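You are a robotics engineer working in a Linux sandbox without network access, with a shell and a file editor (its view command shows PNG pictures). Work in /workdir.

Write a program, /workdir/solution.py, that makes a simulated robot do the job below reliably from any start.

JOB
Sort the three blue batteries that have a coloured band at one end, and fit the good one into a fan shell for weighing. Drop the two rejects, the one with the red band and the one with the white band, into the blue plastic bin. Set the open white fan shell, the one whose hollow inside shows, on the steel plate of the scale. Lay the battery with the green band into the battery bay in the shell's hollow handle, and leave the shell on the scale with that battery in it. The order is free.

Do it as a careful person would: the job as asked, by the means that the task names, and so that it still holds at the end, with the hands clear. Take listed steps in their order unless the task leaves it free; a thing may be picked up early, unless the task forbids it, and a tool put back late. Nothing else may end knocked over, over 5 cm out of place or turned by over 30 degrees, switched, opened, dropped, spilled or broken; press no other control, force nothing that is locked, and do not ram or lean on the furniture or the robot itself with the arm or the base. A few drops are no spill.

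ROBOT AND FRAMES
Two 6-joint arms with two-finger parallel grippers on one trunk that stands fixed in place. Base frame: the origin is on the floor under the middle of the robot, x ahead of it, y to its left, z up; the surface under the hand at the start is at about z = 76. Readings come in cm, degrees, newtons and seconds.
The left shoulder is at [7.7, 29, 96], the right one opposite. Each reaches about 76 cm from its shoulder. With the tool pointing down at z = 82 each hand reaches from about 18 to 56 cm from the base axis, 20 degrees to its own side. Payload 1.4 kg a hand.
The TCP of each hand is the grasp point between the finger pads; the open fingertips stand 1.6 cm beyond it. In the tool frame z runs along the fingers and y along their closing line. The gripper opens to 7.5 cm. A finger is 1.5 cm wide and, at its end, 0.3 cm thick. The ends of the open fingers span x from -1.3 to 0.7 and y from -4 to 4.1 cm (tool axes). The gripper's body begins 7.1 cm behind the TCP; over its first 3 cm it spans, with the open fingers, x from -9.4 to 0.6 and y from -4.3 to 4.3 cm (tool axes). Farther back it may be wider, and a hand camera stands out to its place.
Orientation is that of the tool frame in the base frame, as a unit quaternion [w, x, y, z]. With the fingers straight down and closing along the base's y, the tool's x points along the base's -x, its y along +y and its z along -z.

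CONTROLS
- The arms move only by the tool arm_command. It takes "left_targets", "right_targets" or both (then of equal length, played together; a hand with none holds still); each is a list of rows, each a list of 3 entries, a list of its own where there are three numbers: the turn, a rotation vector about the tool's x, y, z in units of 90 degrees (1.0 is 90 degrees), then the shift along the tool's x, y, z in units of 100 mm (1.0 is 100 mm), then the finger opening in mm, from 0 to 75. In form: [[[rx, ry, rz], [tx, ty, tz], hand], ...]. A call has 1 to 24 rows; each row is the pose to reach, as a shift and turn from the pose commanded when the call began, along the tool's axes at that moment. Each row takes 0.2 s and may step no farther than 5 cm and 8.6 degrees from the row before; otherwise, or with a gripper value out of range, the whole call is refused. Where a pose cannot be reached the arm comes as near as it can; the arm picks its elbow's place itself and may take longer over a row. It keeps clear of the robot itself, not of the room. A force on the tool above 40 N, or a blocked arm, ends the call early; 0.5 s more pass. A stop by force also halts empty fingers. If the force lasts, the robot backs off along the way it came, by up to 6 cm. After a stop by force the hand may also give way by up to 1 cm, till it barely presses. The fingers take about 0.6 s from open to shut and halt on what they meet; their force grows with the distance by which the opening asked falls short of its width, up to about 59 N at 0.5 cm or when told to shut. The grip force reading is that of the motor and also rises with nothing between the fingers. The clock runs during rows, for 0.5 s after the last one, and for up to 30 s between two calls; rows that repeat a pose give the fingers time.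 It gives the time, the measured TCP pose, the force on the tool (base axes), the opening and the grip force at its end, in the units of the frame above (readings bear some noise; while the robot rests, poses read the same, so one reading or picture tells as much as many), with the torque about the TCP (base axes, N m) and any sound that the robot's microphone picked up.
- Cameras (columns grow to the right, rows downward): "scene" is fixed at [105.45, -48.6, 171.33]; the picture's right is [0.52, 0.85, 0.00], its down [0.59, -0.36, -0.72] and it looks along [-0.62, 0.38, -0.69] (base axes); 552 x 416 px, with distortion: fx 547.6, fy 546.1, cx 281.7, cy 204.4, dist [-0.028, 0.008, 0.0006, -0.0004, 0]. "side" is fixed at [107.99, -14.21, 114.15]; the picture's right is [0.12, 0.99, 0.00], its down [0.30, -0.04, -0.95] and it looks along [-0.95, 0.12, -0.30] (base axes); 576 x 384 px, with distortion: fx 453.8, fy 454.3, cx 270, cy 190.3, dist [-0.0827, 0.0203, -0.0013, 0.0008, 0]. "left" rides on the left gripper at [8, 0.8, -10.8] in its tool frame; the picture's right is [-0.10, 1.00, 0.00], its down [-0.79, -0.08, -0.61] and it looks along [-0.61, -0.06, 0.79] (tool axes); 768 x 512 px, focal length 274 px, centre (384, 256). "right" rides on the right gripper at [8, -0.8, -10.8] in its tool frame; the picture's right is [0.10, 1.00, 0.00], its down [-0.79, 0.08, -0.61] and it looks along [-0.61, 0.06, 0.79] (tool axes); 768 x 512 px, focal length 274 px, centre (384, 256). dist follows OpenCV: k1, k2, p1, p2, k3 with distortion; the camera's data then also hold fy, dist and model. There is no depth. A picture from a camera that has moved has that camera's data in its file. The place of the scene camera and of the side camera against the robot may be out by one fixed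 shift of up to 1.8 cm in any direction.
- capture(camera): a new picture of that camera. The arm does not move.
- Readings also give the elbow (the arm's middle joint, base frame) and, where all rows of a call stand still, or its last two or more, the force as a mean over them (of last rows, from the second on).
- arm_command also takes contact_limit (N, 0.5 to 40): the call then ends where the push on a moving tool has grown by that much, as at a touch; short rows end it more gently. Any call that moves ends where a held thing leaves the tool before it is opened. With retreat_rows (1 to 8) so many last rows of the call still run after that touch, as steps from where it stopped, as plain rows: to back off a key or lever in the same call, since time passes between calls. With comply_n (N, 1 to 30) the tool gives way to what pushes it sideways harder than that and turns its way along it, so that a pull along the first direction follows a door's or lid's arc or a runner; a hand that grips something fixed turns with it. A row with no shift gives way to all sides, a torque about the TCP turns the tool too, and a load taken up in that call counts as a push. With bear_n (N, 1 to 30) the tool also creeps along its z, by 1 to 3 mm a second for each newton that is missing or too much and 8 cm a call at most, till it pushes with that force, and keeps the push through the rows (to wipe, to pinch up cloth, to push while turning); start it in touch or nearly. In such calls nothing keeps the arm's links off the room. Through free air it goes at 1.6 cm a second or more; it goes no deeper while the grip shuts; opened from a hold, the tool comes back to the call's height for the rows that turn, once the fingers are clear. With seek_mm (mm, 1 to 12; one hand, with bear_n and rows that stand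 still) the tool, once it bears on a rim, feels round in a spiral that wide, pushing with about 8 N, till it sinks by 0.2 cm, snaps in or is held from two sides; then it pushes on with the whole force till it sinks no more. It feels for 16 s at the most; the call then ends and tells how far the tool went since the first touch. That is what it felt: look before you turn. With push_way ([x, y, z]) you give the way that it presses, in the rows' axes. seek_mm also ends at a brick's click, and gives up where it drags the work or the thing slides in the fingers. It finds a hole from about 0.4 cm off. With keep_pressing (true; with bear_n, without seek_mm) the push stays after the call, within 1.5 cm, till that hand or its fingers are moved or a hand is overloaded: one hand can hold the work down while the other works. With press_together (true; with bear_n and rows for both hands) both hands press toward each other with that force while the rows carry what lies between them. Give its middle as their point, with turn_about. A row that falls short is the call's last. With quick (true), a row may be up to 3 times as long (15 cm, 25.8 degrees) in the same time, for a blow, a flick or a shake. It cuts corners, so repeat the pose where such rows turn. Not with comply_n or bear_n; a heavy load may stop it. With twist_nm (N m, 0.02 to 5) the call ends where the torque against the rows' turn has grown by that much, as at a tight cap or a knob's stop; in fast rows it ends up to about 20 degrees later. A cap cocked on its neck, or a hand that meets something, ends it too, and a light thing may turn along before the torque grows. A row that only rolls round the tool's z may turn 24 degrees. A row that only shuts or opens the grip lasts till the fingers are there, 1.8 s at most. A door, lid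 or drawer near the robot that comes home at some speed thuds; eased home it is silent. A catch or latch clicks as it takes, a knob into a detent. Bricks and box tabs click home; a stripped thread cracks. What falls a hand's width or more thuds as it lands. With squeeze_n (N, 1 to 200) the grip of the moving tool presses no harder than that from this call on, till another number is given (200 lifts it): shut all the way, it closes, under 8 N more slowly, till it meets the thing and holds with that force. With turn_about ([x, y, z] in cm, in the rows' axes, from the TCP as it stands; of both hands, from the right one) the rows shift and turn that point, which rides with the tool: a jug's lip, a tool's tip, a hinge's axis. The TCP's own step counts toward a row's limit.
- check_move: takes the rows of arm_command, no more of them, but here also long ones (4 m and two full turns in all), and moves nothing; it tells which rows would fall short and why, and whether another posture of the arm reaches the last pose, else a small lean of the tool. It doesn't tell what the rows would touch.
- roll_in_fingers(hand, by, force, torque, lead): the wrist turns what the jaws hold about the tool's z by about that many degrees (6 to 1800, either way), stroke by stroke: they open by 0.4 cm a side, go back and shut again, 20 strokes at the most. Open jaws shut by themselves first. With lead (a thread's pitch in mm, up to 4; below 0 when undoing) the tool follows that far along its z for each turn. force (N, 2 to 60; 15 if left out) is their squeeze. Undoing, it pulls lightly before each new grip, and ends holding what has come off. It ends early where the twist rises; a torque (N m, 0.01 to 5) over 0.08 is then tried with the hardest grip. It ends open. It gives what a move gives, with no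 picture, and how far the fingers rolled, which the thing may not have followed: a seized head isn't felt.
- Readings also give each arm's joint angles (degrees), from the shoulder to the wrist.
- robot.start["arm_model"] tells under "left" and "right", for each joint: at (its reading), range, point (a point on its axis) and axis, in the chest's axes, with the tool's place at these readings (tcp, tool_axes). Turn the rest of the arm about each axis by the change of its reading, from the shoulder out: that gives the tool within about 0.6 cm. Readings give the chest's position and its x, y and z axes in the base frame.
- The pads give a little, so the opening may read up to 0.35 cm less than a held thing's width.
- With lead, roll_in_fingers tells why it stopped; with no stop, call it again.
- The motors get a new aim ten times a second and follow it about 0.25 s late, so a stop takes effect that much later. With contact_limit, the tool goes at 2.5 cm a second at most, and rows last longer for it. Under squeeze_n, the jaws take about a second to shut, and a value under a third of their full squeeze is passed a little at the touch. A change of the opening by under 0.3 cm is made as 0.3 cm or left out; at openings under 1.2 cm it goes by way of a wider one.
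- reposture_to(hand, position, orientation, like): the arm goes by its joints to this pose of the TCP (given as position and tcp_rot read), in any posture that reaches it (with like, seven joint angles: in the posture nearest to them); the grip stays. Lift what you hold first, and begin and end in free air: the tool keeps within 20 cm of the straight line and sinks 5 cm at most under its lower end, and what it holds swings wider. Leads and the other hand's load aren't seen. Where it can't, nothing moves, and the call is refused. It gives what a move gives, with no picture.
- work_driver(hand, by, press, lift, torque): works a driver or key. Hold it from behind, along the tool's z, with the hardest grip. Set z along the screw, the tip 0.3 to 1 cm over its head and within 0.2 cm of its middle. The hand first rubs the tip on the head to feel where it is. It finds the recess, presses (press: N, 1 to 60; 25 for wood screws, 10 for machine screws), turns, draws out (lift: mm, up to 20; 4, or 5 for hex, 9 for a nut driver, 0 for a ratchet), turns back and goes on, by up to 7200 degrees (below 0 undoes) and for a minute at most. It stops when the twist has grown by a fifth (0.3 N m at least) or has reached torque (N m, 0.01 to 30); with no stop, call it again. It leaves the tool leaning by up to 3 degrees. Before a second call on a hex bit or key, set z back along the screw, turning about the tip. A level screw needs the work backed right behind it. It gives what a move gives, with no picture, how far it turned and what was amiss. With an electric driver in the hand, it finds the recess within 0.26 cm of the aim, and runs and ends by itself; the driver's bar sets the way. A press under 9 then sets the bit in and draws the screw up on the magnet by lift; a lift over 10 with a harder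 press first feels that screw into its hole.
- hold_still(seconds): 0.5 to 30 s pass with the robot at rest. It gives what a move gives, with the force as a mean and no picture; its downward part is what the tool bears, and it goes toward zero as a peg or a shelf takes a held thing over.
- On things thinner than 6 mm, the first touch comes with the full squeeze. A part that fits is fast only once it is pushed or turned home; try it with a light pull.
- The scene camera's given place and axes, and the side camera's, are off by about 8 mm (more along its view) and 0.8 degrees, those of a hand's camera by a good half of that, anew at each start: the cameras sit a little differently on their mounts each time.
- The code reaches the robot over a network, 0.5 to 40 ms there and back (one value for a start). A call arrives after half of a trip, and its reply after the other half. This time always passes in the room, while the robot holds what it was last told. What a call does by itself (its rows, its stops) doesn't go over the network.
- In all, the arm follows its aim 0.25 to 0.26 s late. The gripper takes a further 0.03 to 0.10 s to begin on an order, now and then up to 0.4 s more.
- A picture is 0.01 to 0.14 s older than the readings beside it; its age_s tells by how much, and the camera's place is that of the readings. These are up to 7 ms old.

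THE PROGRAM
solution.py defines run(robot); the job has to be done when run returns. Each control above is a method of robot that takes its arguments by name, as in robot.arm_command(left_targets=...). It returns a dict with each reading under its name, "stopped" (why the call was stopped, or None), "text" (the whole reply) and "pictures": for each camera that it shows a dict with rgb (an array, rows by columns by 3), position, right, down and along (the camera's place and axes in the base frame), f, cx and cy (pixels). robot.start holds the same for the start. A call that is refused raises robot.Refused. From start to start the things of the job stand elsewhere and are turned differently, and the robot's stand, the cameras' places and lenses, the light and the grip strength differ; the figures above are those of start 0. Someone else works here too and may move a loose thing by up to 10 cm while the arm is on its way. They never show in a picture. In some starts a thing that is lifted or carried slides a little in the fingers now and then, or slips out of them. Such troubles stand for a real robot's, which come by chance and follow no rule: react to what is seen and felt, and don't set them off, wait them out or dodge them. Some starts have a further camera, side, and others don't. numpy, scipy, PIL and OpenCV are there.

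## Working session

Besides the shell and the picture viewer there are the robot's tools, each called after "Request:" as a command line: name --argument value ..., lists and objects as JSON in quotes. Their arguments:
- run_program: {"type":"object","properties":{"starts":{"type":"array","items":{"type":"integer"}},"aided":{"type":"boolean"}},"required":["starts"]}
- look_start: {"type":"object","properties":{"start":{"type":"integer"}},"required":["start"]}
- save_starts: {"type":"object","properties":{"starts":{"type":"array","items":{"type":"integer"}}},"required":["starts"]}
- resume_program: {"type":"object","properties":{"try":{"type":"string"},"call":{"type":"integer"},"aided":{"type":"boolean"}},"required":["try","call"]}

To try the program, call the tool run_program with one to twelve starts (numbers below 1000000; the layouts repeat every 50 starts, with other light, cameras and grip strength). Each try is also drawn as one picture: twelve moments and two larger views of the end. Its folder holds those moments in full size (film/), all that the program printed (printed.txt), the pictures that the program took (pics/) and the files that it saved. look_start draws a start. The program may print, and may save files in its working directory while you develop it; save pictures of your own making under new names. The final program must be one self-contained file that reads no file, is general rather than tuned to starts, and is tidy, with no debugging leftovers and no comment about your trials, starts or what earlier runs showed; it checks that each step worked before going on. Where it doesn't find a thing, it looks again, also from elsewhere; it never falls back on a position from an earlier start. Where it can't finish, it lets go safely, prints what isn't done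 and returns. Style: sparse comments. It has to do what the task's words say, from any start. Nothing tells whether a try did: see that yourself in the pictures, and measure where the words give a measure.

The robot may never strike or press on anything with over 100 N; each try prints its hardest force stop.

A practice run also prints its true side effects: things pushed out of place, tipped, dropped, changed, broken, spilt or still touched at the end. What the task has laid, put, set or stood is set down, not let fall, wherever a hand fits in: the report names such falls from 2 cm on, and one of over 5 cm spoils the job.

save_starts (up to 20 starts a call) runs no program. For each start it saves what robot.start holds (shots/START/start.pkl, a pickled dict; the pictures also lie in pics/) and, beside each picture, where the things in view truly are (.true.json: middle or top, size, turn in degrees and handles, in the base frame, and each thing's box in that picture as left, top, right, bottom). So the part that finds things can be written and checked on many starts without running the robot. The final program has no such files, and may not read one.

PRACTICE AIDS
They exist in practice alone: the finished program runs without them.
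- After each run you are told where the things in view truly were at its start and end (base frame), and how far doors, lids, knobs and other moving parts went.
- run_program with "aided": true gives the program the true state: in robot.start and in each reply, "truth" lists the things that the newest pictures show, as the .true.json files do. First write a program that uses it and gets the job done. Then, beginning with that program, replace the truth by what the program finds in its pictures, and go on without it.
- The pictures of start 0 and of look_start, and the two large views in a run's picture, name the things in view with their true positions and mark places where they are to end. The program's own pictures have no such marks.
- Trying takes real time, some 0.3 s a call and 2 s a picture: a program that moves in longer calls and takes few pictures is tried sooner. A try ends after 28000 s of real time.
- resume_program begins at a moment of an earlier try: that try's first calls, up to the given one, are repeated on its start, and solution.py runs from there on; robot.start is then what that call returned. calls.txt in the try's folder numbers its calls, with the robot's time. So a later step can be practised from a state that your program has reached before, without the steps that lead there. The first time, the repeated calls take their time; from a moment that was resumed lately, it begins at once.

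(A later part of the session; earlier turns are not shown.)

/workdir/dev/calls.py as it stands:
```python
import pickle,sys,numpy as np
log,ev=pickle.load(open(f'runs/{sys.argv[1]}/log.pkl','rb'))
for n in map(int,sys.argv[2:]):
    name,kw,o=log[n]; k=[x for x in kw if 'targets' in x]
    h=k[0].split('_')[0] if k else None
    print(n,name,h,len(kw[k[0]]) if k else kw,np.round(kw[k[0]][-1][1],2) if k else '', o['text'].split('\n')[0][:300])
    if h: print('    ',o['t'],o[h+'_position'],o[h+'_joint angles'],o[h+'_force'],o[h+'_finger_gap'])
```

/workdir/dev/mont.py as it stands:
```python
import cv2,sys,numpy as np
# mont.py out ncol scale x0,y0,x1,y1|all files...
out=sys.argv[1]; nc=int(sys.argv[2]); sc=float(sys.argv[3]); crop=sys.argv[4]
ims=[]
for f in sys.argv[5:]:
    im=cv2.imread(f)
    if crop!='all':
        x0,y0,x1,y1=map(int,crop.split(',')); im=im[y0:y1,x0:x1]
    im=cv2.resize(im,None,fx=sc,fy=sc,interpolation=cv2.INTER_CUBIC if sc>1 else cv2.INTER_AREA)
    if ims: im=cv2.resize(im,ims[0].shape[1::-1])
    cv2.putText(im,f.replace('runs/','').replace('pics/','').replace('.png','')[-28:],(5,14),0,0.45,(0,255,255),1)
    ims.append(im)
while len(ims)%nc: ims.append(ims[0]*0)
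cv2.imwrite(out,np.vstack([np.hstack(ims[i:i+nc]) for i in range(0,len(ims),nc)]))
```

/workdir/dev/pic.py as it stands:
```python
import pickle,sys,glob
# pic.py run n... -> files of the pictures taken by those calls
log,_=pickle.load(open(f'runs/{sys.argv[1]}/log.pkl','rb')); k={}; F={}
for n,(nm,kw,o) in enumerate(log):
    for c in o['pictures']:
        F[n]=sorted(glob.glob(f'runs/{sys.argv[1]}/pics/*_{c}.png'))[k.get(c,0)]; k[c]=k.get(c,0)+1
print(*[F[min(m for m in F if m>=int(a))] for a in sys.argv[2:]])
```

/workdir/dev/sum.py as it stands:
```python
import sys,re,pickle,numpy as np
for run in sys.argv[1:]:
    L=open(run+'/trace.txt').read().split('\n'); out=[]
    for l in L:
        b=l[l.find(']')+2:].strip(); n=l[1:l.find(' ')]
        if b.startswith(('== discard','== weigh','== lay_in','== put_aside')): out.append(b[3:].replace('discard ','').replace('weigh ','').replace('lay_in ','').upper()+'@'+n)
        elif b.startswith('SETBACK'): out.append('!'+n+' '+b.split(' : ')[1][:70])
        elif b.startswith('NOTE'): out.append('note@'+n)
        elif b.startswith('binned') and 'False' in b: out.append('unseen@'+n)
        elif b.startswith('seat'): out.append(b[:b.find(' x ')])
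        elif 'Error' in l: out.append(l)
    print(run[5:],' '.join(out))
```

Request:
run_program --starts '[30,29,0,36,37,25,28,31]' --aided true

```text
start 30: the program ran to its end; ended at 175 s after 144 calls; force stops 0; side effects: none; picture: runs/014_start30/film.png
truly, at the start (base frame, cm): red-ringed battery middle [33.6, 6.9, 76.9], turned 65.0 degrees; parts bin middle [49.3, 19.7, 79.3], turned -25.0 degrees; white-ringed battery middle [25.4, -1.0, 76.9], turned 115.0 degrees; fan shell middle [50.4, -4.2, 77.3], turned 173.0 degrees; bench scale pan top [37.8, -22.0, 77.8], turned -90.0 degrees; green-ringed battery middle [36.8, -8.1, 76.9], turned -64.0 degrees; battery bay top [51.0, -4.8, 76.2], turned 173.0 degrees; bench scale middle [36.0, -22.0, 76.9], turned -90.0 degrees; bench scale tare button middle [27.4, -27.5, 77.9], slid to -0.0 (shut 0.0, open 0.2); battery lead middle [18.9, 10.2, 75.4]; battery lead middle [43.0, -17.8, 76.2]; white-ringed battery plug middle [17.6, 7.5, 73.1], turned -48.0 degrees; fan wheel middle [43.4, -3.9, 77.2], turned to 0.0 degrees (shut 0.0, open 360.0); battery lead middle [38.1, 18.4, 76.2]; coiled-lead battery middle [34.6, -51.1, 77.3], turned 180.0 degrees
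truly, at the end (base frame, cm): red-ringed battery middle [50.0, 19.5, 77.3], turned 35.0 degrees; parts bin middle [49.3, 19.7, 79.3], turned -25.0 degrees; white-ringed battery middle [47.0, 20.9, 77.3], turned -135.0 degrees; fan shell middle [35.8, -19.5, 79.1], turned -63.0 degrees; bench scale pan top [36.1, -19.2, 77.8], turned -73.0 degrees; green-ringed battery middle [35.8, -18.1, 78.9], turned 112.0 degrees; battery bay top [36.0, -18.7, 78.0], turned -63.0 degrees; bench scale tare button middle [27.8, -27.6, 77.9], slid to -0.0 (shut 0.0, open 0.2); coiled-lead battery middle [36.1, -49.0, 77.3], turned 0.0 degrees; coiled-lead battery middle [34.6, -51.1, 77.3], turned 180.0 degrees; coiled-lead battery middle [33.7, -53.1, 77.3], turned 0.0 degrees; small carton middle [33.5, -55.5, 79.8], turned -88.0 degrees; fan wheel middle [39.5, -25.5, 79.0], turned to 0.3 degrees (shut 0.0, open 360.0); coiled-lead battery middle [35.8, -55.2, 77.3], turned 180.0 degrees; coiled-lead battery middle [34.9, -57.2, 77.3], turned 0.0 degrees; coiled-lead battery middle [33.4, -59.3, 77.3], turned 180.0 degrees
truly, parts that move: bench scale tare button slides from 0 (shut) to 2 (open) mm: -0 at the start, -0 to -0 on the way, -0 at the end; fan wheel turns from 0 (shut) to 360 (open) degrees: 0 at the start, -0.1 to 0.3 on the way, 0.3 at the end
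setback: the fan shell is not where it was

start 29: the program ran to its end; ended at 129 s after 105 calls; force stops 0; side effects: none; picture: runs/014_start29/film.png
truly, at the start (base frame, cm): red-ringed battery middle [33.4, 9.5, 76.9], turned -20.0 degrees; parts bin middle [40.2, 23.9, 79.3], turned -161.0 degrees; white-ringed battery middle [23.3, 4.1, 76.9], turned 134.0 degrees; fan shell middle [50.1, -11.2, 77.3], turned 167.0 degrees; bench scale pan top [37.8, -27.0, 77.8], turned -90.0 degrees; green-ringed battery middle [32.0, -13.4, 76.9], turned -102.0 degrees; battery bay top [50.6, -11.9, 76.2], turned 167.0 degrees; bench scale middle [36.0, -27.0, 76.9], turned -90.0 degrees; fan wheel middle [43.2, -10.2, 77.2], turned to -0.0 degrees (shut 0.0, open 360.0); bench scale tare button middle [27.4, -32.5, 77.9], slid to -0.0 (shut 0.0, open 0.2); battery lead middle [45.3, 6.1, 76.2]; battery lead middle [14.7, 11.9, 71.7]
truly, at the end (base frame, cm): red-ringed battery middle [38.7, 25.0, 77.3], turned 72.0 degrees; parts bin middle [40.2, 23.9, 79.3], turned -160.0 degrees; white-ringed battery middle [42.7, 24.5, 77.3], turned 88.0 degrees; fan shell middle [38.1, -27.5, 79.1], turned 99.0 degrees; bench scale pan top [37.8, -27.0, 77.8], turned -90.0 degrees; green-ringed battery middle [37.4, -28.0, 79.0], turned -82.0 degrees; battery bay top [37.7, -28.3, 78.0], turned 99.0 degrees; battery lead middle [42.1, 32.9, 83.2]; bench scale tare button middle [27.4, -32.5, 77.9], slid to -0.0 (shut 0.0, open 0.2); battery lead middle [43.1, 34.4, 81.6]; battery lead middle [41.0, -29.2, 79.4]; bench scale middle [36.0, -27.0, 76.9], turned -90.0 degrees; coiled-lead battery middle [36.1, -54.0, 77.3], turned 0.0 degrees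; coiled-lead battery middle [34.6, -56.1, 77.3], turned 180.0 degrees; fan wheel middle [36.5, -20.8, 79.0], turned to 0.2 degrees (shut 0.0, open 360.0); coiled-lead battery middle [33.7, -58.1, 77.3], turned 0.0 degrees
truly, parts that move: fan wheel turns from 0 (shut) to 360 (open) degrees: -0 at the start, -0.1 to 0.2 on the way, 0.2 at the end; bench scale tare button slides from 0 (shut) to 2 (open) mm: -0 at the start, -0 to -0 on the way, -0 at the end

start 0: the program ran to its end; ended at 186 s after 150 calls; force stops 0; side effects: none; picture: runs/014_start0/film.png
truly, at the start (base frame, cm): red-ringed battery middle [26.7, 11.9, 76.9], turned -147.0 degrees; parts bin middle [46.2, 17.7, 79.3], turned 7.0 degrees; white-ringed battery middle [30.8, -7.1, 76.9], turned -138.0 degrees; fan shell middle [51.5, -4.1, 77.3], turned -116.0 degrees; bench scale pan top [37.8, -27.0, 77.8], turned -90.0 degrees; green-ringed battery middle [38.8, -6.2, 76.9], turned -160.0 degrees; battery bay top [52.3, -3.8, 76.2], turned -116.0 degrees; battery lead middle [28.4, -10.1, 77.0]; white-ringed battery plug middle [25.2, -16.9, 76.2], turned 62.0 degrees; battery lead middle [22.2, -16.6, 76.2]; red-ringed battery plug middle [20.8, 4.9, 76.8], turned 58.0 degrees; bench scale middle [36.0, -27.0, 76.9], turned -90.0 degrees; bench scale tare button middle [27.4, -32.5, 77.9], slid to -0.0 (shut 0.0, open 0.2); battery lead middle [16.8, 4.6, 75.3]; fan wheel middle [49.0, -10.6, 77.2], turned to -0.0 degrees (shut 0.0, open 360.0)
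truly, at the end (base frame, cm): red-ringed battery middle [45.9, 16.6, 77.3], turned 98.0 degrees; parts bin middle [46.2, 17.7, 79.3], turned 7.0 degrees; white-ringed battery middle [47.7, 17.6, 77.3], turned -83.0 degrees; fan shell middle [38.0, -26.9, 79.2], turned 100.0 degrees; bench scale pan top [37.8, -27.0, 77.8], turned -90.0 degrees; green-ringed battery middle [37.6, -27.7, 79.1], turned -78.0 degrees; battery bay top [37.6, -27.7, 78.1], turned 100.0 degrees; battery lead middle [38.2, -37.9, 78.9]; bench scale tare button middle [27.4, -32.5, 77.9], slid to -0.0 (shut 0.0, open 0.2); coiled-lead battery middle [36.1, -54.0, 77.3], turned 0.0 degrees; bench scale middle [36.0, -27.0, 76.9], turned -90.0 degrees; coiled-lead battery middle [34.6, -56.1, 77.3], turned 180.0 degrees; battery lead middle [43.4, 24.5, 82.4]; coiled-lead battery middle [33.7, -58.1, 77.3], turned 0.0 degrees; small carton middle [33.5, -60.5, 79.8], turned -88.0 degrees; fan wheel middle [36.3, -20.2, 79.0], turned to 0.3 degrees (shut 0.0, open 360.0)
truly, parts that move: bench scale tare button slides from 0 (shut) to 2 (open) mm: -0 at the start, -0 to -0 on the way, -0 at the end; fan wheel turns from 0 (shut) to 360 (open) degrees: -0 at the start, -0 to 0.4 on the way, 0.3 at the end
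setback: a lead lies across the white-banded battery
setback: the fan shell is not where it was

start 36: the program ran to its end; ended at 193 s after 144 calls; force stops 0; side effects: none; picture: runs/014_start36/film.png
truly, at the start (base frame, cm): red-ringed battery middle [37.2, 21.7, 76.9], turned 163.0 degrees; parts bin middle [51.5, 14.4, 79.3], turned 178.0 degrees; white-ringed battery middle [26.0, -4.6, 76.9], turned 158.0 degrees; fan shell middle [47.5, -6.6, 77.3], turned -115.0 degrees; bench scale pan top [37.8, -27.0, 77.8], turned -90.0 degrees; green-ringed battery middle [35.6, -6.3, 76.9], turned -87.0 degrees; battery bay top [48.3, -6.1, 76.2], turned -115.0 degrees; battery lead middle [37.4, -17.6, 76.2]; bench scale middle [36.0, -27.0, 76.9], turned -90.0 degrees; fan wheel middle [45.1, -13.1, 77.2], turned to 0.0 degrees (shut 0.0, open 360.0); battery lead middle [25.2, 24.5, 76.2]; bench scale tare button middle [27.4, -32.5, 77.9], slid to -0.0 (shut 0.0, open 0.2); battery lead middle [14.4, -0.8, 72.8]
truly, at the end (base frame, cm): red-ringed battery middle [49.5, 15.3, 77.3], turned -110.0 degrees; parts bin middle [51.0, 14.3, 79.3], turned 179.0 degrees; white-ringed battery middle [52.0, 14.5, 77.3], turned 61.0 degrees; fan shell middle [38.1, -27.2, 79.1], turned 99.0 degrees; bench scale pan top [37.8, -27.0, 77.8], turned -90.0 degrees; green-ringed battery middle [37.7, -28.8, 78.9], turned -81.0 degrees; battery bay top [37.6, -28.0, 78.0], turned 99.0 degrees; bench scale tare button middle [27.4, -32.5, 77.9], slid to -0.0 (shut 0.0, open 0.2); battery lead middle [42.8, -36.8, 78.6]; bench scale middle [36.0, -27.0, 76.9], turned -90.0 degrees; coiled-lead battery middle [36.1, -54.0, 77.3], turned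 0.0 degrees; coiled-lead battery middle [34.6, -56.1, 77.3], turned 180.0 degrees; coiled-lead battery middle [33.7, -58.1, 77.3], turned 0.0 degrees; fan wheel middle [36.4, -20.4, 79.0], turned to 0.2 degrees (shut 0.0, open 360.0); small carton middle [33.5, -60.5, 79.8], turned -88.0 degrees; coiled-lead battery middle [35.8, -60.2, 77.3], turned 180.0 degrees
truly, parts that move: fan wheel turns from 0 (shut) to 360 (open) degrees: 0 at the start, 0 to 0.2 on the way, 0.2 at the end; bench scale tare button slides from 0 (shut) to 2 (open) mm: -0 at the start, -0 to -0 on the way, -0 at the end
setback: a lead lies across the red-banded battery
setback: the right arm stopped: stopped in row 1 (right hand): the held thing left the tool; the commanded pose is now the measured one
setback: the right arm cannot reach that pose
setback: a lead lies across the red-banded battery
setback: a lead lies across the red-banded battery

start 37: the program ran to its end; ended at 127 s after 107 calls; force stops 0; side effects: cell white was dropped, not set down; white-ringed battery was let fall 8 cm into its place; picture: runs/014_start37/film.png
truly, at the start (base frame, cm): red-ringed battery middle [32.8, 9.0, 76.9], turned 132.0 degrees; parts bin middle [43.8, 24.5, 79.3], turned -150.0 degrees; white-ringed battery middle [23.6, -0.9, 76.9], turned 113.0 degrees; fan shell middle [49.6, -0.4, 77.3], turned 148.0 degrees; bench scale pan top [37.8, -27.0, 77.8], turned -90.0 degrees; green-ringed battery middle [25.8, -14.1, 76.9], turned -39.0 degrees; battery bay top [49.9, -1.2, 76.2], turned 148.0 degrees; battery lead middle [24.0, 17.7, 76.2]; battery lead middle [17.6, 10.4, 74.6]; battery lead middle [35.4, -20.3, 76.2]; fan wheel middle [43.4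, 2.9, 77.2], turned to 0.0 degrees (shut 0.0, open 360.0); bench scale middle [36.0, -27.0, 76.9], turned -90.0 degrees; bench scale tare button middle [27.4, -32.5, 77.9], slid to -0.0 (shut 0.0, open 0.2)
truly, at the end (base frame, cm): red-ringed battery middle [42.3, 22.8, 77.3], turned 136.0 degrees; parts bin middle [43.8, 24.5, 79.3], turned -150.0 degrees; white-ringed battery middle [46.7, 27.1, 77.3], turned 127.0 degrees; fan shell middle [37.7, -27.0, 79.1], turned 100.0 degrees; bench scale pan top [37.8, -27.0, 77.8], turned -90.0 degrees; green-ringed battery middle [37.6, -28.1, 79.0], turned -79.0 degrees; battery bay top [37.3, -27.7, 78.0], turned 100.0 degrees; battery lead middle [33.9, -35.4, 79.9]; battery lead middle [41.2, 32.2, 84.3]; battery lead middle [33.8, 27.8, 81.2]; bench scale tare button middle [27.4, -32.5, 77.9], slid to -0.0 (shut 0.0, open 0.2); bench scale middle [36.0, -27.0, 76.9], turned -90.0 degrees; coiled-lead battery middle [36.1, -54.0, 77.3], turned 0.0 degrees; coiled-lead battery middle [34.6, -56.1, 77.3], turned 180.0 degrees; fan wheel middle [36.0, -20.2, 79.0], turned to -0.2 degrees (shut 0.0, open 360.0); coiled-lead battery middle [33.7, -58.1, 77.3], turned 0.0 degrees
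truly, parts that move: fan wheel turns from 0 (shut) to 360 (open) degrees: 0 at the start, -0.2 to 0 on the way, -0.2 at the end; bench scale tare button slides from 0 (shut) to 2 (open) mm: -0 at the start, -0 to -0 on the way, -0 at the end
setback: the left arm stopped: stopped in row 3 (left hand): the held thing left the tool; the commanded pose is now the measured one

start 25: the program ran to its end; ended at 445 s after 305 calls; force stops 1, the hardest at 44 N; side effects: blue bin was pushed out of place; picture: runs/014_start25/film.png
truly, at the start (base frame, cm): red-ringed battery middle [32.2, 5.0, 76.9], turned -61.0 degrees; parts bin middle [45.7, 29.4, 79.3], turned -78.0 degrees; white-ringed battery middle [23.3, 8.8, 76.9], turned 169.0 degrees; fan shell middle [51.3, 6.3, 77.3], turned -104.0 degrees; bench scale pan top [37.8, -17.0, 77.8], turned -90.0 degrees; green-ringed battery middle [33.4, -2.8, 76.9], turned -28.0 degrees; battery bay top [52.0, 6.8, 76.2], turned -104.0 degrees; bench scale middle [36.0, -17.0, 76.9], turned -90.0 degrees; bench scale tare button middle [27.4, -22.5, 77.9], slid to -0.0 (shut 0.0, open 0.2); battery lead middle [38.9, -5.4, 76.2]; battery lead middle [44.0, -7.1, 76.2]; fan wheel middle [50.1, -0.6, 77.2], turned to 0.0 degrees (shut 0.0, open 360.0); battery lead middle [11.8, 10.2, 71.7]
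truly, at the end (base frame, cm): red-ringed battery middle [34.9, 1.4, 77.3], turned 75.0 degrees; parts bin middle [33.7, 3.5, 79.3], turned -19.0 degrees; white-ringed battery middle [36.9, 0.4, 77.3], turned -110.0 degrees; fan shell middle [38.4, -17.0, 79.1], turned -89.0 degrees; bench scale pan top [37.8, -17.0, 77.8], turned -90.0 degrees; green-ringed battery middle [32.1, -5.1, 76.9], turned -18.0 degrees; battery bay top [39.0, -16.3, 78.0], turned -89.0 degrees; coiled-lead battery middle [36.1, -44.0, 77.3], turned 0.0 degrees; coiled-lead battery middle [34.6, -46.1, 77.3], turned 180.0 degrees; coiled-lead battery middle [33.7, -48.1, 77.3], turned 0.0 degrees; small carton middle [33.5, -50.5, 79.8], turned -88.0 degrees; coiled-lead battery middle [35.8, -50.2, 77.3], turned 180.0 degrees; coiled-lead battery middle [34.9, -52.2, 77.3], turned 0.0 degrees; coiled-lead battery middle [33.4, -54.3, 77.3], turned 180.0 degrees; bench scale tare button middle [27.4, -22.5, 77.9], slid to -0.0 (shut 0.0, open 0.2); fan wheel middle [39.1, -23.9, 79.0], turned to 0.4 degrees (shut 0.0, open 360.0)
truly, parts that move: bench scale tare button slides from 0 (shut) to 2 (open) mm: -0 at the start, -0 to -0 on the way, -0 at the end; fan wheel turns from 0 (shut) to 360 (open) degrees: 0 at the start, 0 to 0.6 on the way, 0.4 at the end
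setback: the left arm fell short
setback: the left arm stopped: stopped in row 3 (left hand): the arm was blocked (hand on something outside); the commanded pose is now the measured one
setback: the white-banded battery is not where it was
setback: the white-banded battery is not where it was
setback: the right arm fell short
setback: the right arm stopped: stopped in row 4 (right hand): the force on the tool passed its limit at 44 N (the readings are from after the stop); the commanded pose is now the measured one
setback: the fingers did not get round the green-banded battery
setback: could not find the white-banded battery
setback: the white-banded battery is not where it was
setback: could not find the white-banded battery
setback: the fingers did not get round the green-banded battery
setback: the green-banded battery is not properly between the fingers
setback: the green-banded battery is not where it was
setback: the white-banded battery is not where it was
setback: the green-banded battery is not properly between the fingers
not done: the white-banded battery is not in the bin
not done: the green-banded battery is not in the battery bay

start 28: the program ran to its end; ended at 130 s after 101 calls; force stops 0; side effects: none; picture: runs/014_start28/film.png
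truly, at the start (base frame, cm): red-ringed battery middle [33.0, 23.3, 76.9], turned 40.0 degrees; parts bin middle [47.5, 26.1, 79.3], turned -173.0 degrees; white-ringed battery middle [29.7, -8.6, 76.9], turned 84.0 degrees; fan shell middle [53.2, -14.3, 77.3], turned 89.0 degrees; bench scale pan top [37.8, -22.0, 77.8], turned -90.0 degrees; green-ringed battery middle [37.1, -5.6, 76.9], turned -116.0 degrees; battery bay top [52.7, -15.0, 76.2], turned 89.0 degrees; battery lead middle [33.2, -16.4, 76.2]; bench scale middle [36.0, -22.0, 76.9], turned -90.0 degrees; bench scale tare button middle [27.4, -27.5, 77.9], slid to -0.0 (shut 0.0, open 0.2); battery lead middle [29.8, 4.3, 76.2]; fan wheel middle [52.8, -7.3, 77.2], turned to 0.0 degrees (shut 0.0, open 360.0); battery lead middle [36.7, 33.7, 77.1]; coiled-lead battery middle [36.1, -49.0, 77.3], turned 0.0 degrees; coiled-lead battery middle [34.6, -51.1, 77.3], turned 180.0 degrees; coiled-lead battery middle [33.7, -53.1, 77.3], turned 0.0 degrees
truly, at the end (base frame, cm): red-ringed battery middle [49.0, 26.4, 77.3], turned 82.0 degrees; parts bin middle [47.5, 26.1, 79.3], turned -173.0 degrees; white-ringed battery middle [46.0, 24.1, 77.3], turned 95.0 degrees; fan shell middle [38.0, -21.8, 79.1], turned -80.0 degrees; bench scale pan top [37.8, -22.0, 77.8], turned -90.0 degrees; green-ringed battery middle [38.1, -20.7, 78.9], turned 101.0 degrees; battery bay top [38.4, -21.0, 78.0], turned -80.0 degrees; battery lead middle [43.9, 33.3, 82.5]; bench scale tare button middle [27.4, -27.5, 77.9], slid to -0.0 (shut 0.0, open 0.2); coiled-lead battery middle [36.1, -49.0, 77.3], turned 0.0 degrees; battery lead middle [46.9, 33.0, 83.1]; coiled-lead battery middle [34.6, -51.1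, 77.3], turned 180.0 degrees; fan wheel middle [39.8, -28.6, 79.0], turned to -0.1 degrees (shut 0.0, open 360.0); coiled-lead battery middle [33.7, -53.1, 77.3], turned 0.0 degrees; small carton middle [33.5, -55.5, 79.8], turned -88.0 degrees; coiled-lead battery middle [35.8, -55.2, 77.3], turned 180.0 degrees
truly, parts that move: bench scale tare button slides from 0 (shut) to 2 (open) mm: -0 at the start, -0 to -0 on the way, -0 at the end; fan wheel turns from 0 (shut) to 360 (open) degrees: 0 at the start, -0.1 to 0 on the way, -0.1 at the end

start 31: the program ran to its end; ended at 132 s after 109 calls; force stops 0; side effects: none; picture: runs/014_start31/film.png
truly, at the start (base frame, cm): red-ringed battery middle [43.7, 3.1, 76.9], turned 100.0 degrees; parts bin middle [46.1, 24.3, 79.3], turned 26.0 degrees; white-ringed battery middle [36.4, -1.4, 76.9], turned 121.0 degrees; fan shell middle [55.9, -0.6, 77.3], turned 71.0 degrees; bench scale pan top [42.8, -27.0, 77.8], turned -90.0 degrees; green-ringed battery middle [44.4, -7.2, 76.9], turned -60.0 degrees; battery bay top [55.2, -1.1, 76.2], turned 71.0 degrees; battery lead middle [28.7, 8.9, 76.2]; white-ringed battery plug middle [27.8, 6.0, 76.2], turned -39.0 degrees; battery lead middle [36.6, 11.4, 77.1]; bench scale middle [41.0, -27.0, 76.9], turned -90.0 degrees; bench scale tare button middle [32.4, -32.5, 77.9], slid to -0.0 (shut 0.0, open 0.2); battery lead middle [51.3, -16.4, 76.2]; fan wheel middle [57.7, 6.1, 77.2], turned to 0.0 degrees (shut 0.0, open 360.0)
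truly, at the end (base frame, cm): red-ringed battery middle [47.0, 24.2, 77.3], turned 119.0 degrees; parts bin middle [46.1, 24.3, 79.3], turned 26.0 degrees; white-ringed battery middle [43.9, 23.6, 77.3], turned -77.0 degrees; fan shell middle [42.6, -26.9, 79.1], turned 89.0 degrees; bench scale pan top [42.8, -27.0, 77.8], turned -90.0 degrees; green-ringed battery middle [41.9, -27.3, 78.9], turned -89.0 degrees; battery bay top [42.1, -27.6, 78.0], turned 89.0 degrees; bench scale tare button middle [32.4, -32.5, 77.9], slid to -0.0 (shut 0.0, open 0.2); battery lead middle [39.5, 28.4, 81.7]; bench scale middle [41.0, -27.0, 76.9], turned -90.0 degrees; coiled-lead battery middle [41.1, -54.0, 77.3], turned 0.0 degrees; coiled-lead battery middle [39.6, -56.1, 77.3], turned 180.0 degrees; battery lead middle [48.3, -29.1, 79.0]; coiled-lead battery middle [38.7, -58.1, 77.3], turned 0.0 degrees; small carton middle [38.5, -60.5, 79.8], turned -88.0 degrees; fan wheel middle [42.1, -19.9, 79.0], turned to 0.1 degrees (shut 0.0, open 360.0)
truly, parts that move: bench scale tare button slides from 0 (shut) to 2 (open) mm: -0 at the start, -0 to -0 on the way, -0 at the end; fan wheel turns from 0 (shut) to 360 (open) degrees: 0 at the start, 0 to 0.1 on the way, 0.1 at the end
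```

```bash
cd /workdir; python3 dev/sum.py runs/014_start{25,37,36,30,0}; sed -n '/== discard white/,$p' runs/014_start25/trace.txt | grep -v "travel.*29.00" | head -42 | cut -c1-200
```

```text
014_start25 RED@0 WHITE@23 !39 the left arm fell short PUT_ASIDE@40 !48 the left arm stopped: stopped in row 3 (left hand): the arm was blocke WHITE@52 !57 the white-banded battery is not where it was WHITE@61 unseen@68 unseen@70 unseen@72 unseen@74 !80 the white-banded battery is not where it was SHELL@81 GREEN@106 !114 the right arm fell short GREEN@118 !123 the right arm stopped: stopped in row 4 (right hand): the force on the GREEN@127 !140 the fingers did not get round the green-banded battery WHITE@144 unseen@151 unseen@153 unseen@155 unseen@157 unseen@161 unseen@163 unseen@165 unseen@167 !167 could not find the white-banded battery WHITE@168 unseen@176 unseen@178 unseen@180 unseen@182 unseen@186 !191 the white-banded battery is not where it was WHITE@192 unseen@199 unseen@201 unseen@203 unseen@205 unseen@209 unseen@211 unseen@213 unseen@215 !215 could not find the white-banded battery GREEN@216 !229 the fingers did not get round the green-banded battery GREEN@233 !247 the green-banded battery is not properly between the fingers GREEN@251 !253 the green-banded battery is not where it was WHITE@254 unseen@261 unseen@263 unseen@265 unseen@267 unseen@271 !276 the white-banded battery is not where it was GREEN@277 !296 the green-banded battery is not properly between the fingers unseen@305 unseen@305 unseen@305 unseen@305
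014_start37 RED@0 WHITE@24 !38 the left arm stopped: stopped in row 3 (left hand): the held thing lef WHITE@41 SHELL@48 GREEN@72 seat [0.25, 0.22, 0.34] unseen@107 unseen@107
014_start36 RED@0 !3 a lead lies across the red-banded battery WHITE@4 !14 the right arm stopped: stopped in row 1 (right hand): the held thing l WHITE@18 !39 the right arm cannot reach that pose WHITE@40 unseen@47 RED@49 !51 a lead lies across the red-banded battery SHELL@52 GREEN@82 seat [0.69, -0.03, -0.01] RED@110 !113 a lead lies across the red-banded battery RED@114
014_start30 RED@0 WHITE@21 SHELL@44 GREEN@66 !85 the fan shell is not where it was PUT_ASIDE@88 GREEN@97 seat [0.46, -0.07, 0.09]
014_start0 RED@0 WHITE@24 !26 a lead lies across the white-banded battery SHELL@27 GREEN@51 seat [-0.18, 0.05, -0.04] WHITE@83 unseen@115 unseen@115 SHELL@115 !117 the fan shell is not where it was SHELL@118 unseen@150 unseen@150
[23 33s] == discard white
[23 33s] grasp white left cost 7.3 (-1.46 -0.05 0.96 y-0.8) lean -15 side -3 at (23.25 9.53 77.22 y170.0)
[24 37s]  travel left (27.07 9.38 86.87 y169.2) lean -15 side -3 off [0.1, 0.0, 0.3]
[25 37s]   sight white (22.77 9.50 77.34 y168.3) sh 1.00 su 0.93 tilt [0.1, 0.9] tool-in [-4.31, -0.78, 9.87] TRUE [23.3, 8.8, 76.9] y169.0 t0
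[25 37s] grasp white left cost 6.9 (-1.55 -0.05 0.96 y-1.1) lean -20 side -3 at (22.77 9.50 77.34 y168.3)
[26 39s]    move (25.38 9.17 81.10 y167.2) err [0.14, 0.02, -0.09] trail [-0.22, -0.03, -0.25] F [-2.6, 2.5, 1.2]
[27 39s]   sight white (23.01 9.22 77.47 y168.1) sh 1.00 su 0.91 tilt [0.1, 0.7] tool-in [-2.47, -0.49, 3.54] TRUE [23.3, 8.8, 76.9] y169.0 t0
[29 41s]    move (24.64 8.94 78.71 y167.0) err [-0.26, 0.06, -0.16] trail [-0.07, -0.14, -0.13] F [1.0, 0.2, -0.6]
[30 41s]   sight white (23.18 9.18 77.39 y168.5) sh 1.00 su 0.83 tilt [0.3, 1.3] tool-in [-1.22, -0.06, 1.16] TRUE [23.3, 8.8, 76.9] y169.0 t0
[31 43s]    grip 0 gap 1.76
[33 45s]    move (24.38 9.00 82.06 y167.1) err [-0.01, -0.02, -0.11] trail [0.17, -0.31, 0.58] F [0.4, 0.1, -2.2]
[34 45s]   hold white [0.8, -0.0, 1.4] x-axis [0.97, -0.0, 0.26] z [0.26, 0.0, -0.97] gap 1.76 fit [0.74, 0.82] TRUE [23.3, 8.8, 80.3] y169.0 t0
[34 45s] == bring bin
[35 51s]  travel left (45.84 26.22 87.59 y101.4) lean -15 side 0 off [-0.0, -0.2, 0.5]
[36 51s]   sight bin (45.39 29.75 76.67 y11.8) sh 0.90 su 0.89 tilt [0.7, 3.4] tool-in [-0.33, -3.79, 11.39] TRUE [45.7, 29.4, 79.3] y-78.0 t0
[37 52s]    move (46.02 26.69 86.55 y101.5) err [-0.1, 0.04, -0.15] trail [0.11, 0.2, -0.32] F [-1.7, 0.2, 0.7]
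[39 54s] SETBACK in move : the left arm fell short
[39 54s] == recover
[40 56s] == put_aside
[42 62s]  travel left (36.57 6.98 81.05 y-120.3) lean -15 side 0 off [0.1, 0.6, -1.3]
[45 65s]    move (36.57 6.98 79.05 y-120.3) err [0.16, 0.53, 0.38] trail [-0.56, -1.53, 0.09] F [-1.7, 3.2, 24.8]
[47 67s]    borne [0.23, 0.52, 1.34] trail [-0.63, -1.52, -0.67]
[48 68s] STOP stopped in row 3 (left hand): the arm was blocked (hand on something outside); the commanded pose is now the measured one
[48 68s] SETBACK in grip : the left arm stopped: stopped in row 3 (left hand): the arm was blocked (hand on something outside); the commanded pose is now the measured one
[48 68s] == recover
[50 71s]    grip 4.55 gap 4.52
[51 73s]    move (37.95 8.99 86.80 y-120.9) err [-0.11, 0.2, -0.79] trail [-0.06, 0.05, 0.77] F [-0.8, -0.7, -2.0]
[52 74s]    grip 7.5 gap 7.45
[52 74s] == discard white
[52 74s] grasp white left cost 0.9 (0.67 0.00 0.95 y180.0) lean -10 side 0 at (36.25 6.54 78.22 y-119.2)
[54 81s]  travel left (35.16 4.59 88.04 y60.8) lean -10 side 0 off [0.0, -0.1, 0.2]
[55 81s]   sight white (37.50 7.20 76.79 y-119.8) sh 1.00 su 0.76 tilt [0.6, -0.3] tool-in [3.53, -0.66, 11.41] TRUE [37.8, 6.6, 77.3] y-118.0 t5
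[55 81s] grasp white left cost -0.6 (0.67 0.00 0.95 y180.0) lean -10 side 0 at (37.50 7.20 76.79 y-119.8)
[56 83s]    move (36.89 6.13 80.70 y60.2) err [0.55, -1.21, 1.48] trail [-0.55, 1.34, -1.64] F [-4.2, 1.6, 7.5]
[57 83s] SETBACK in sight : the white-banded battery is not where it was
[57 83s] == recover
[59 86s]    grip 4.470000000000001 gap 4.49
[60 87s]    move (37.34 4.27 86.90 y59.9) err [-0.69, 0.87, -1.84] trail [-0.31, 0.13, 0.64] F [0.4, 0.9, -1.2]
[61 89s]    grip 7.5 gap 7.49
[61 89s] == discard white
[61 89s] == overview
[66 94s] survey [] missing ['white']
```

View /workdir/runs/014_start25/film.png

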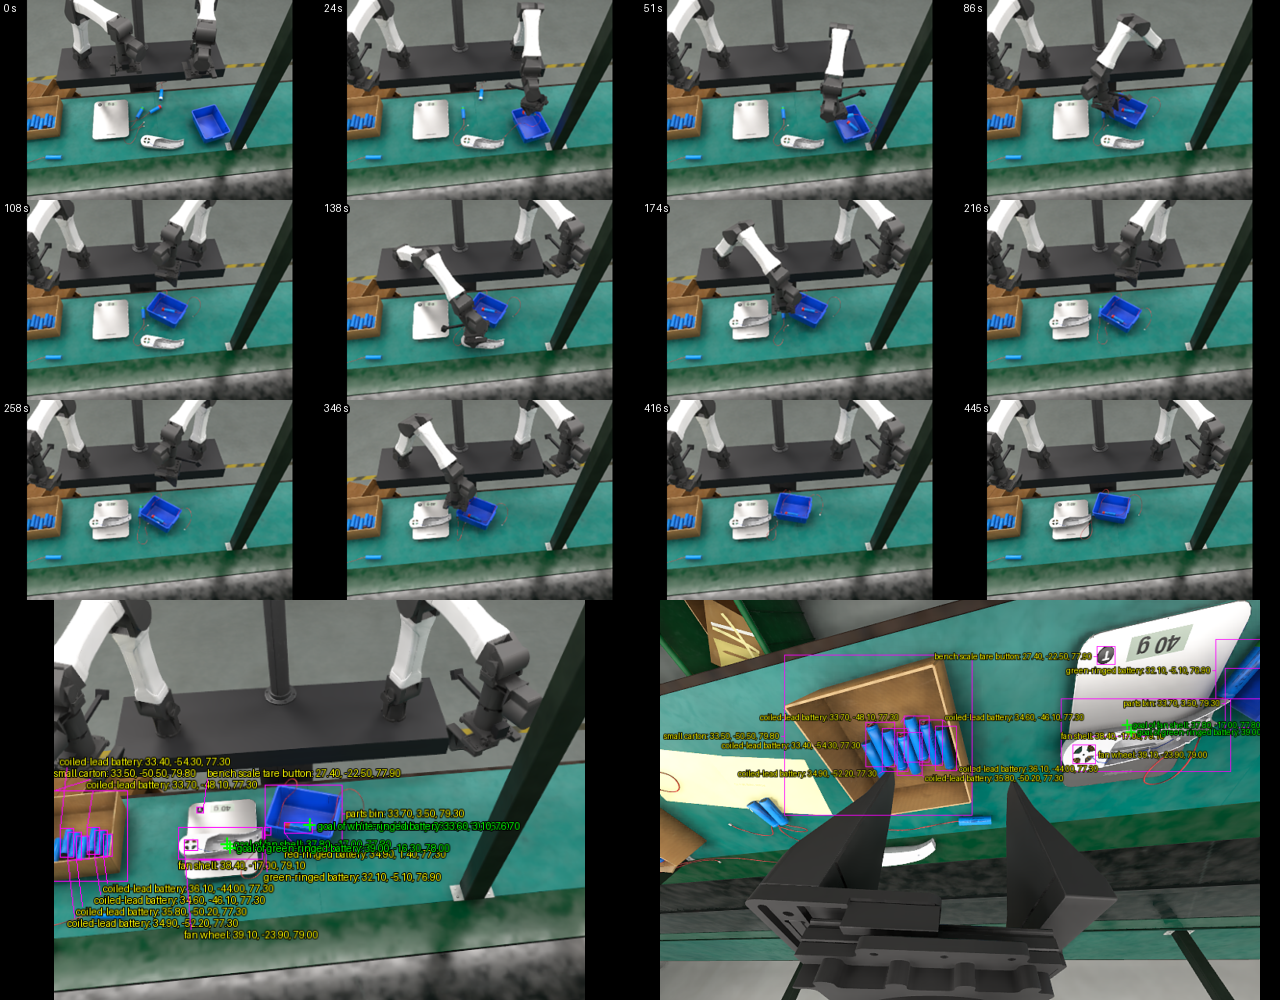

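```bash
cd /workdir; sed -n '/^\[30 /,/^\[48 /p' runs/014_start37/trace.txt | grep -v "travel.*29.00" | cut -c1-200; python3 dev/calls.py 014_start37 37 38; echo; sed -n '/^\[4 /,/^\[49 /p' runs/014_start36/trace.txt | grep -v "travel.*29.00" | cut -c1-200
```

```text
[30 40s]    move (23.25 -2.59 79.00 y108.4) err [-0.09, 0.05, -0.09] trail [-0.02, -0.16, -0.12] F [-1.0, 4.1, 0.1]
[31 40s]   sight white (23.15 -3.11 77.71 y108.7) sh 1.00 su 1.00 tilt [3.4, 1.1] tool-in [0.53, -0.19, 1.2] TRUE [23.6, -0.9, 76.9] y113.0 t0
[32 42s]    grip 0 gap 1.72
[34 44s]    move (23.25 -2.70 82.47 y108.4) err [0.12, -0.12, 0.09] trail [-0.06, -0.36, 0.59] F [1.7, -4.1, -2.3]
[35 44s]   hold white [-0.2, -0.04, 1.4] x-axis [0.99, 0.0, -0.17] z [-0.17, 0.0, -0.99] gap 1.72 fit [0.63, 1.0] TRUE [23.8, -1.0, 80.4] y112.0 t4
[35 44s] == bring bin
[36 48s]  travel left (45.15 25.48 89.46 y113.1) lean -6 side 21 off [-0.1, -0.2, 0.4]
[37 48s]   sight bin (44.26 24.85 77.57 y118.1) sh 0.78 su 0.96 tilt [0.2, -0.7] tool-in [0.01, -0.91, 12.32] TRUE [43.8, 24.5, 79.3] y-150.0 t0
[38 50s] STOP stopped in row 3 (left hand): the held thing left the tool; the commanded pose is now the measured one
[38 50s] SETBACK in move : the left arm stopped: stopped in row 3 (left hand): the held thing left the tool; the commanded pose is now the measured one
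[38 50s] == recover
[40 52s]    grip 1.0 gap 0.99
[41 54s]    grip 7.5 gap 7.49
[41 54s] == discard white
[41 54s] == overview
[46 57s] survey [] missing ['white']
[47 61s]  travel left (36.00 24.00 94.00 y180.0) lean -0 side 0 off [-0.3, 0.4, 0.3]
[48 61s] survey [] missing ['white']
37 capture None {'camera': 'left'}  taken
38 arm_command left 3 [-0.01 -0.04  0.26] t: 49.7
     49.7 [45.56, 25.51, 87.22] [18.8, 26.7, 0.0, 100.8, 40.3, 108.4, -50.6] [0.8, 0.0, -0.5] 0.0

[4 10s] == discard white
[4 10s] grasp white right cost 4.7 (-1.37 -0.05 0.98 y179.5) lean 10 side 3 at (25.53 -3.58 76.98 y158.6)
[7 24s]  travel right (28.45 -4.17 86.81 y-22.0) lean 10 side 3 off [0.2, -0.2, 0.3]
[8 24s]   sight white (25.36 -4.42 77.31 y155.6) sh 1.00 su 1.00 tilt [-1.2, -1.2] tool-in [-2.96, -1.4, 9.84] TRUE [26.0, -4.6, 76.9] y158.0 t0
[8 24s] grasp white right cost 3.0 (-1.37 -0.05 0.98 y179.5) lean 10 side 3 at (25.36 -4.42 77.31 y155.6)
[9 26s]    move (27.11 -4.95 81.25 y-25.0) err [-0.01, 0.4, 0.15] trail [-0.17, -0.21, -0.48] F [0.6, 0.2, 2.3]
[10 26s]   sight white (25.90 -4.79 77.81 y155.6) sh 1.00 su 1.00 tilt [-2.1, -3.6] tool-in [-1.0, -0.71, 3.59] TRUE [26.0, -4.6, 76.9] y158.0 t0
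[12 28s]    move (27.20 -5.30 79.09 y-25.0) err [-0.18, -0.27, -0.2] trail [0.06, 0.11, -0.08] F [-0.8, -2.2, 1.1]
[13 28s]   sight white (26.02 -4.96 77.62 y155.1) sh 1.00 su 1.00 tilt [-1.5, -3.2] tool-in [-1.17, 0.13, 1.27] TRUE [26.0, -4.6, 76.9] y158.0 t0
[14 31s] STOP stopped in row 1 (right hand): the held thing left the tool; the commanded pose is now the measured one
[14 31s] SETBACK in grip : the right arm stopped: stopped in row 1 (right hand): the held thing left the tool; the commanded pose is now the measured one
[14 31s] == recover
[16 34s]    grip 1.0 gap 1.01
[17 35s]    move (28.08 -5.20 86.95 y-25.4) err [-0.26, -0.09, -0.57] trail [0.27, 0.08, 0.57] F [-0.4, 1.0, -1.8]
[18 37s]    grip 7.5 gap 7.49
[18 37s] == discard white
[18 37s] grasp white right cost 4.1 (-1.37 0.00 0.98 y180.0) lean 10 side 0 at (26.02 -4.96 77.62 y155.1)
[19 39s]  travel right (28.68 -6.19 87.46 y-24.9) lean 10 side 0 off [0.0, 0.1, -0.2]
[20 39s]   sight white (25.64 -4.68 77.93 y153.8) sh 1.00 su 1.00 tilt [-1.4, -2.8] tool-in [-3.42, -0.06, 9.31] TRUE [26.0, -4.7, 76.9] y157.0 t0
[20 39s] grasp white right cost 4.1 (-0.27 -0.05 1.00 y179.2) lean 15 side 3 at (25.64 -4.68 77.93 y153.8)
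[21 41s]    move (26.52 -4.89 81.86 y-27.0) err [0.18, 0.1, 0.59] trail [-0.23, -0.16, -0.37] F [1.1, 0.5, 1.3]
[22 41s]   sight white (25.88 -4.89 78.03 y154.5) sh 1.00 su 1.00 tilt [-2.2, -4.4] tool-in [-0.69, -0.44, 4.42] TRUE [26.0, -4.7, 76.9] y157.0 t0
[24 43s]    move (26.20 -4.96 79.33 y-26.3) err [-0.1, -0.01, -0.12] trail [-0.09, -0.32, -0.25] F [2.2, -0.1, 0.9]
[25 43s]   sight white (25.97 -5.01 77.61 y154.2) sh 1.00 su 1.00 tilt [-1.6, -3.4] tool-in [-0.1, -0.09, 1.6] TRUE [26.0, -4.7, 76.9] y157.0 t0
[27 45s]    move (26.23 -5.08 78.62 y-26.6) err [0.01, 0.05, -0.06] trail [-0.09, -0.37, -0.32] F [-0.8, 0.1, 0.5]
[28 45s]   sight white (26.02 -5.07 77.44 y153.9) sh 1.00 su 1.00 tilt [-1.1, -2.3] tool-in [-0.18, -0.13, 1.12] TRUE [26.0, -4.7, 76.9] y157.0 t0
[29 48s]    grip 0 gap 1.72
[31 50s]    move (26.19 -5.13 81.95 y-26.4) err [0.08, -0.02, 0.03] trail [0.15, 0.24, 0.54] F [0.3, 0.6, -3.6]
[32 50s]   hold white [0.03, -0.01, 1.02] x-axis [-0.98, -0.0, 0.22] z [-0.22, 0.0, -0.98] gap 1.72 fit [0.48, 1.0] TRUE [26.0, -4.7, 80.4] y156.0 t0
[32 50s] == bring bin
[33 54s]  travel right (51.14 14.11 88.46 y-120.9) lean 41 side -0 off [-0.4, 0.0, -0.0]
[34 54s]   sight bin (51.15 14.42 76.66 y86.4) sh 0.57 su 0.95 tilt [2.3, 1.2] tool-in [-0.28, 0.42, 11.79] TRUE [51.5, 14.4, 79.3] y178.0 t0
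[35 56s]    move (50.79 13.89 87.31 y-123.3) err [0.25, 0.17, 0.57] trail [0.18, -0.22, -0.56] F [-1.8, -1.0, 1.6]
[36 57s]    move (50.79 13.89 79.81 y-123.3) err [0.14, 0.03, 0.42] trail [0.04, -0.25, -0.99] F [-4.6, -4.0, 1.0]
[37 59s]    grip 3.2 gap 3.24
[38 61s]    move (46.50 7.47 89.19 y-123.4) err [0.22, 0.04, -1.37] trail [-0.17, -0.32, 0.51] F [3.9, 4.6, -0.9]
[39 62s]    grip 7.5 gap 7.45
[39 62s] SETBACK in discard : the right arm cannot reach that pose
[39 62s] == recover
[40 64s] == discard white
[40 64s] == overview
[45 69s] survey [] missing ['white']
[46 73s]  travel left (36.00 24.00 94.00 y180.0) lean -0 side 0 off [-0.4, -0.1, -0.2]
[47 73s] survey [] missing ['white']
[47 73s]   binned white False  TRUE [52.0, 14.5, 77.3] y61.0 t59
[48 76s]  travel left (42.00 6.00 94.00 y140.0) lean -0 side 0 off [-0.6, -0.3, 0.1]
[49 76s] survey [] missing ['white']
```

```bash
cd /workdir; sed -n '/^\[109 /,/^\[126 /p' runs/014_start0/trace.txt | grep -v "travel.*29.00" | cut -c1-200; echo; sed -n '/^\[76 /,/^\[88 /p' runs/014_start30/trace.txt | grep -v "travel.*29.00" | cut -c1-200;  python3 dev/mont.py /tmp/m.png 2 1 all $(python3 dev/pic.py 014_start0 112 115) $(python3 dev/pic.py 014_start36 3)  $(python3 dev/pic.py 014_start30 83)
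```

```text
(no output)
```

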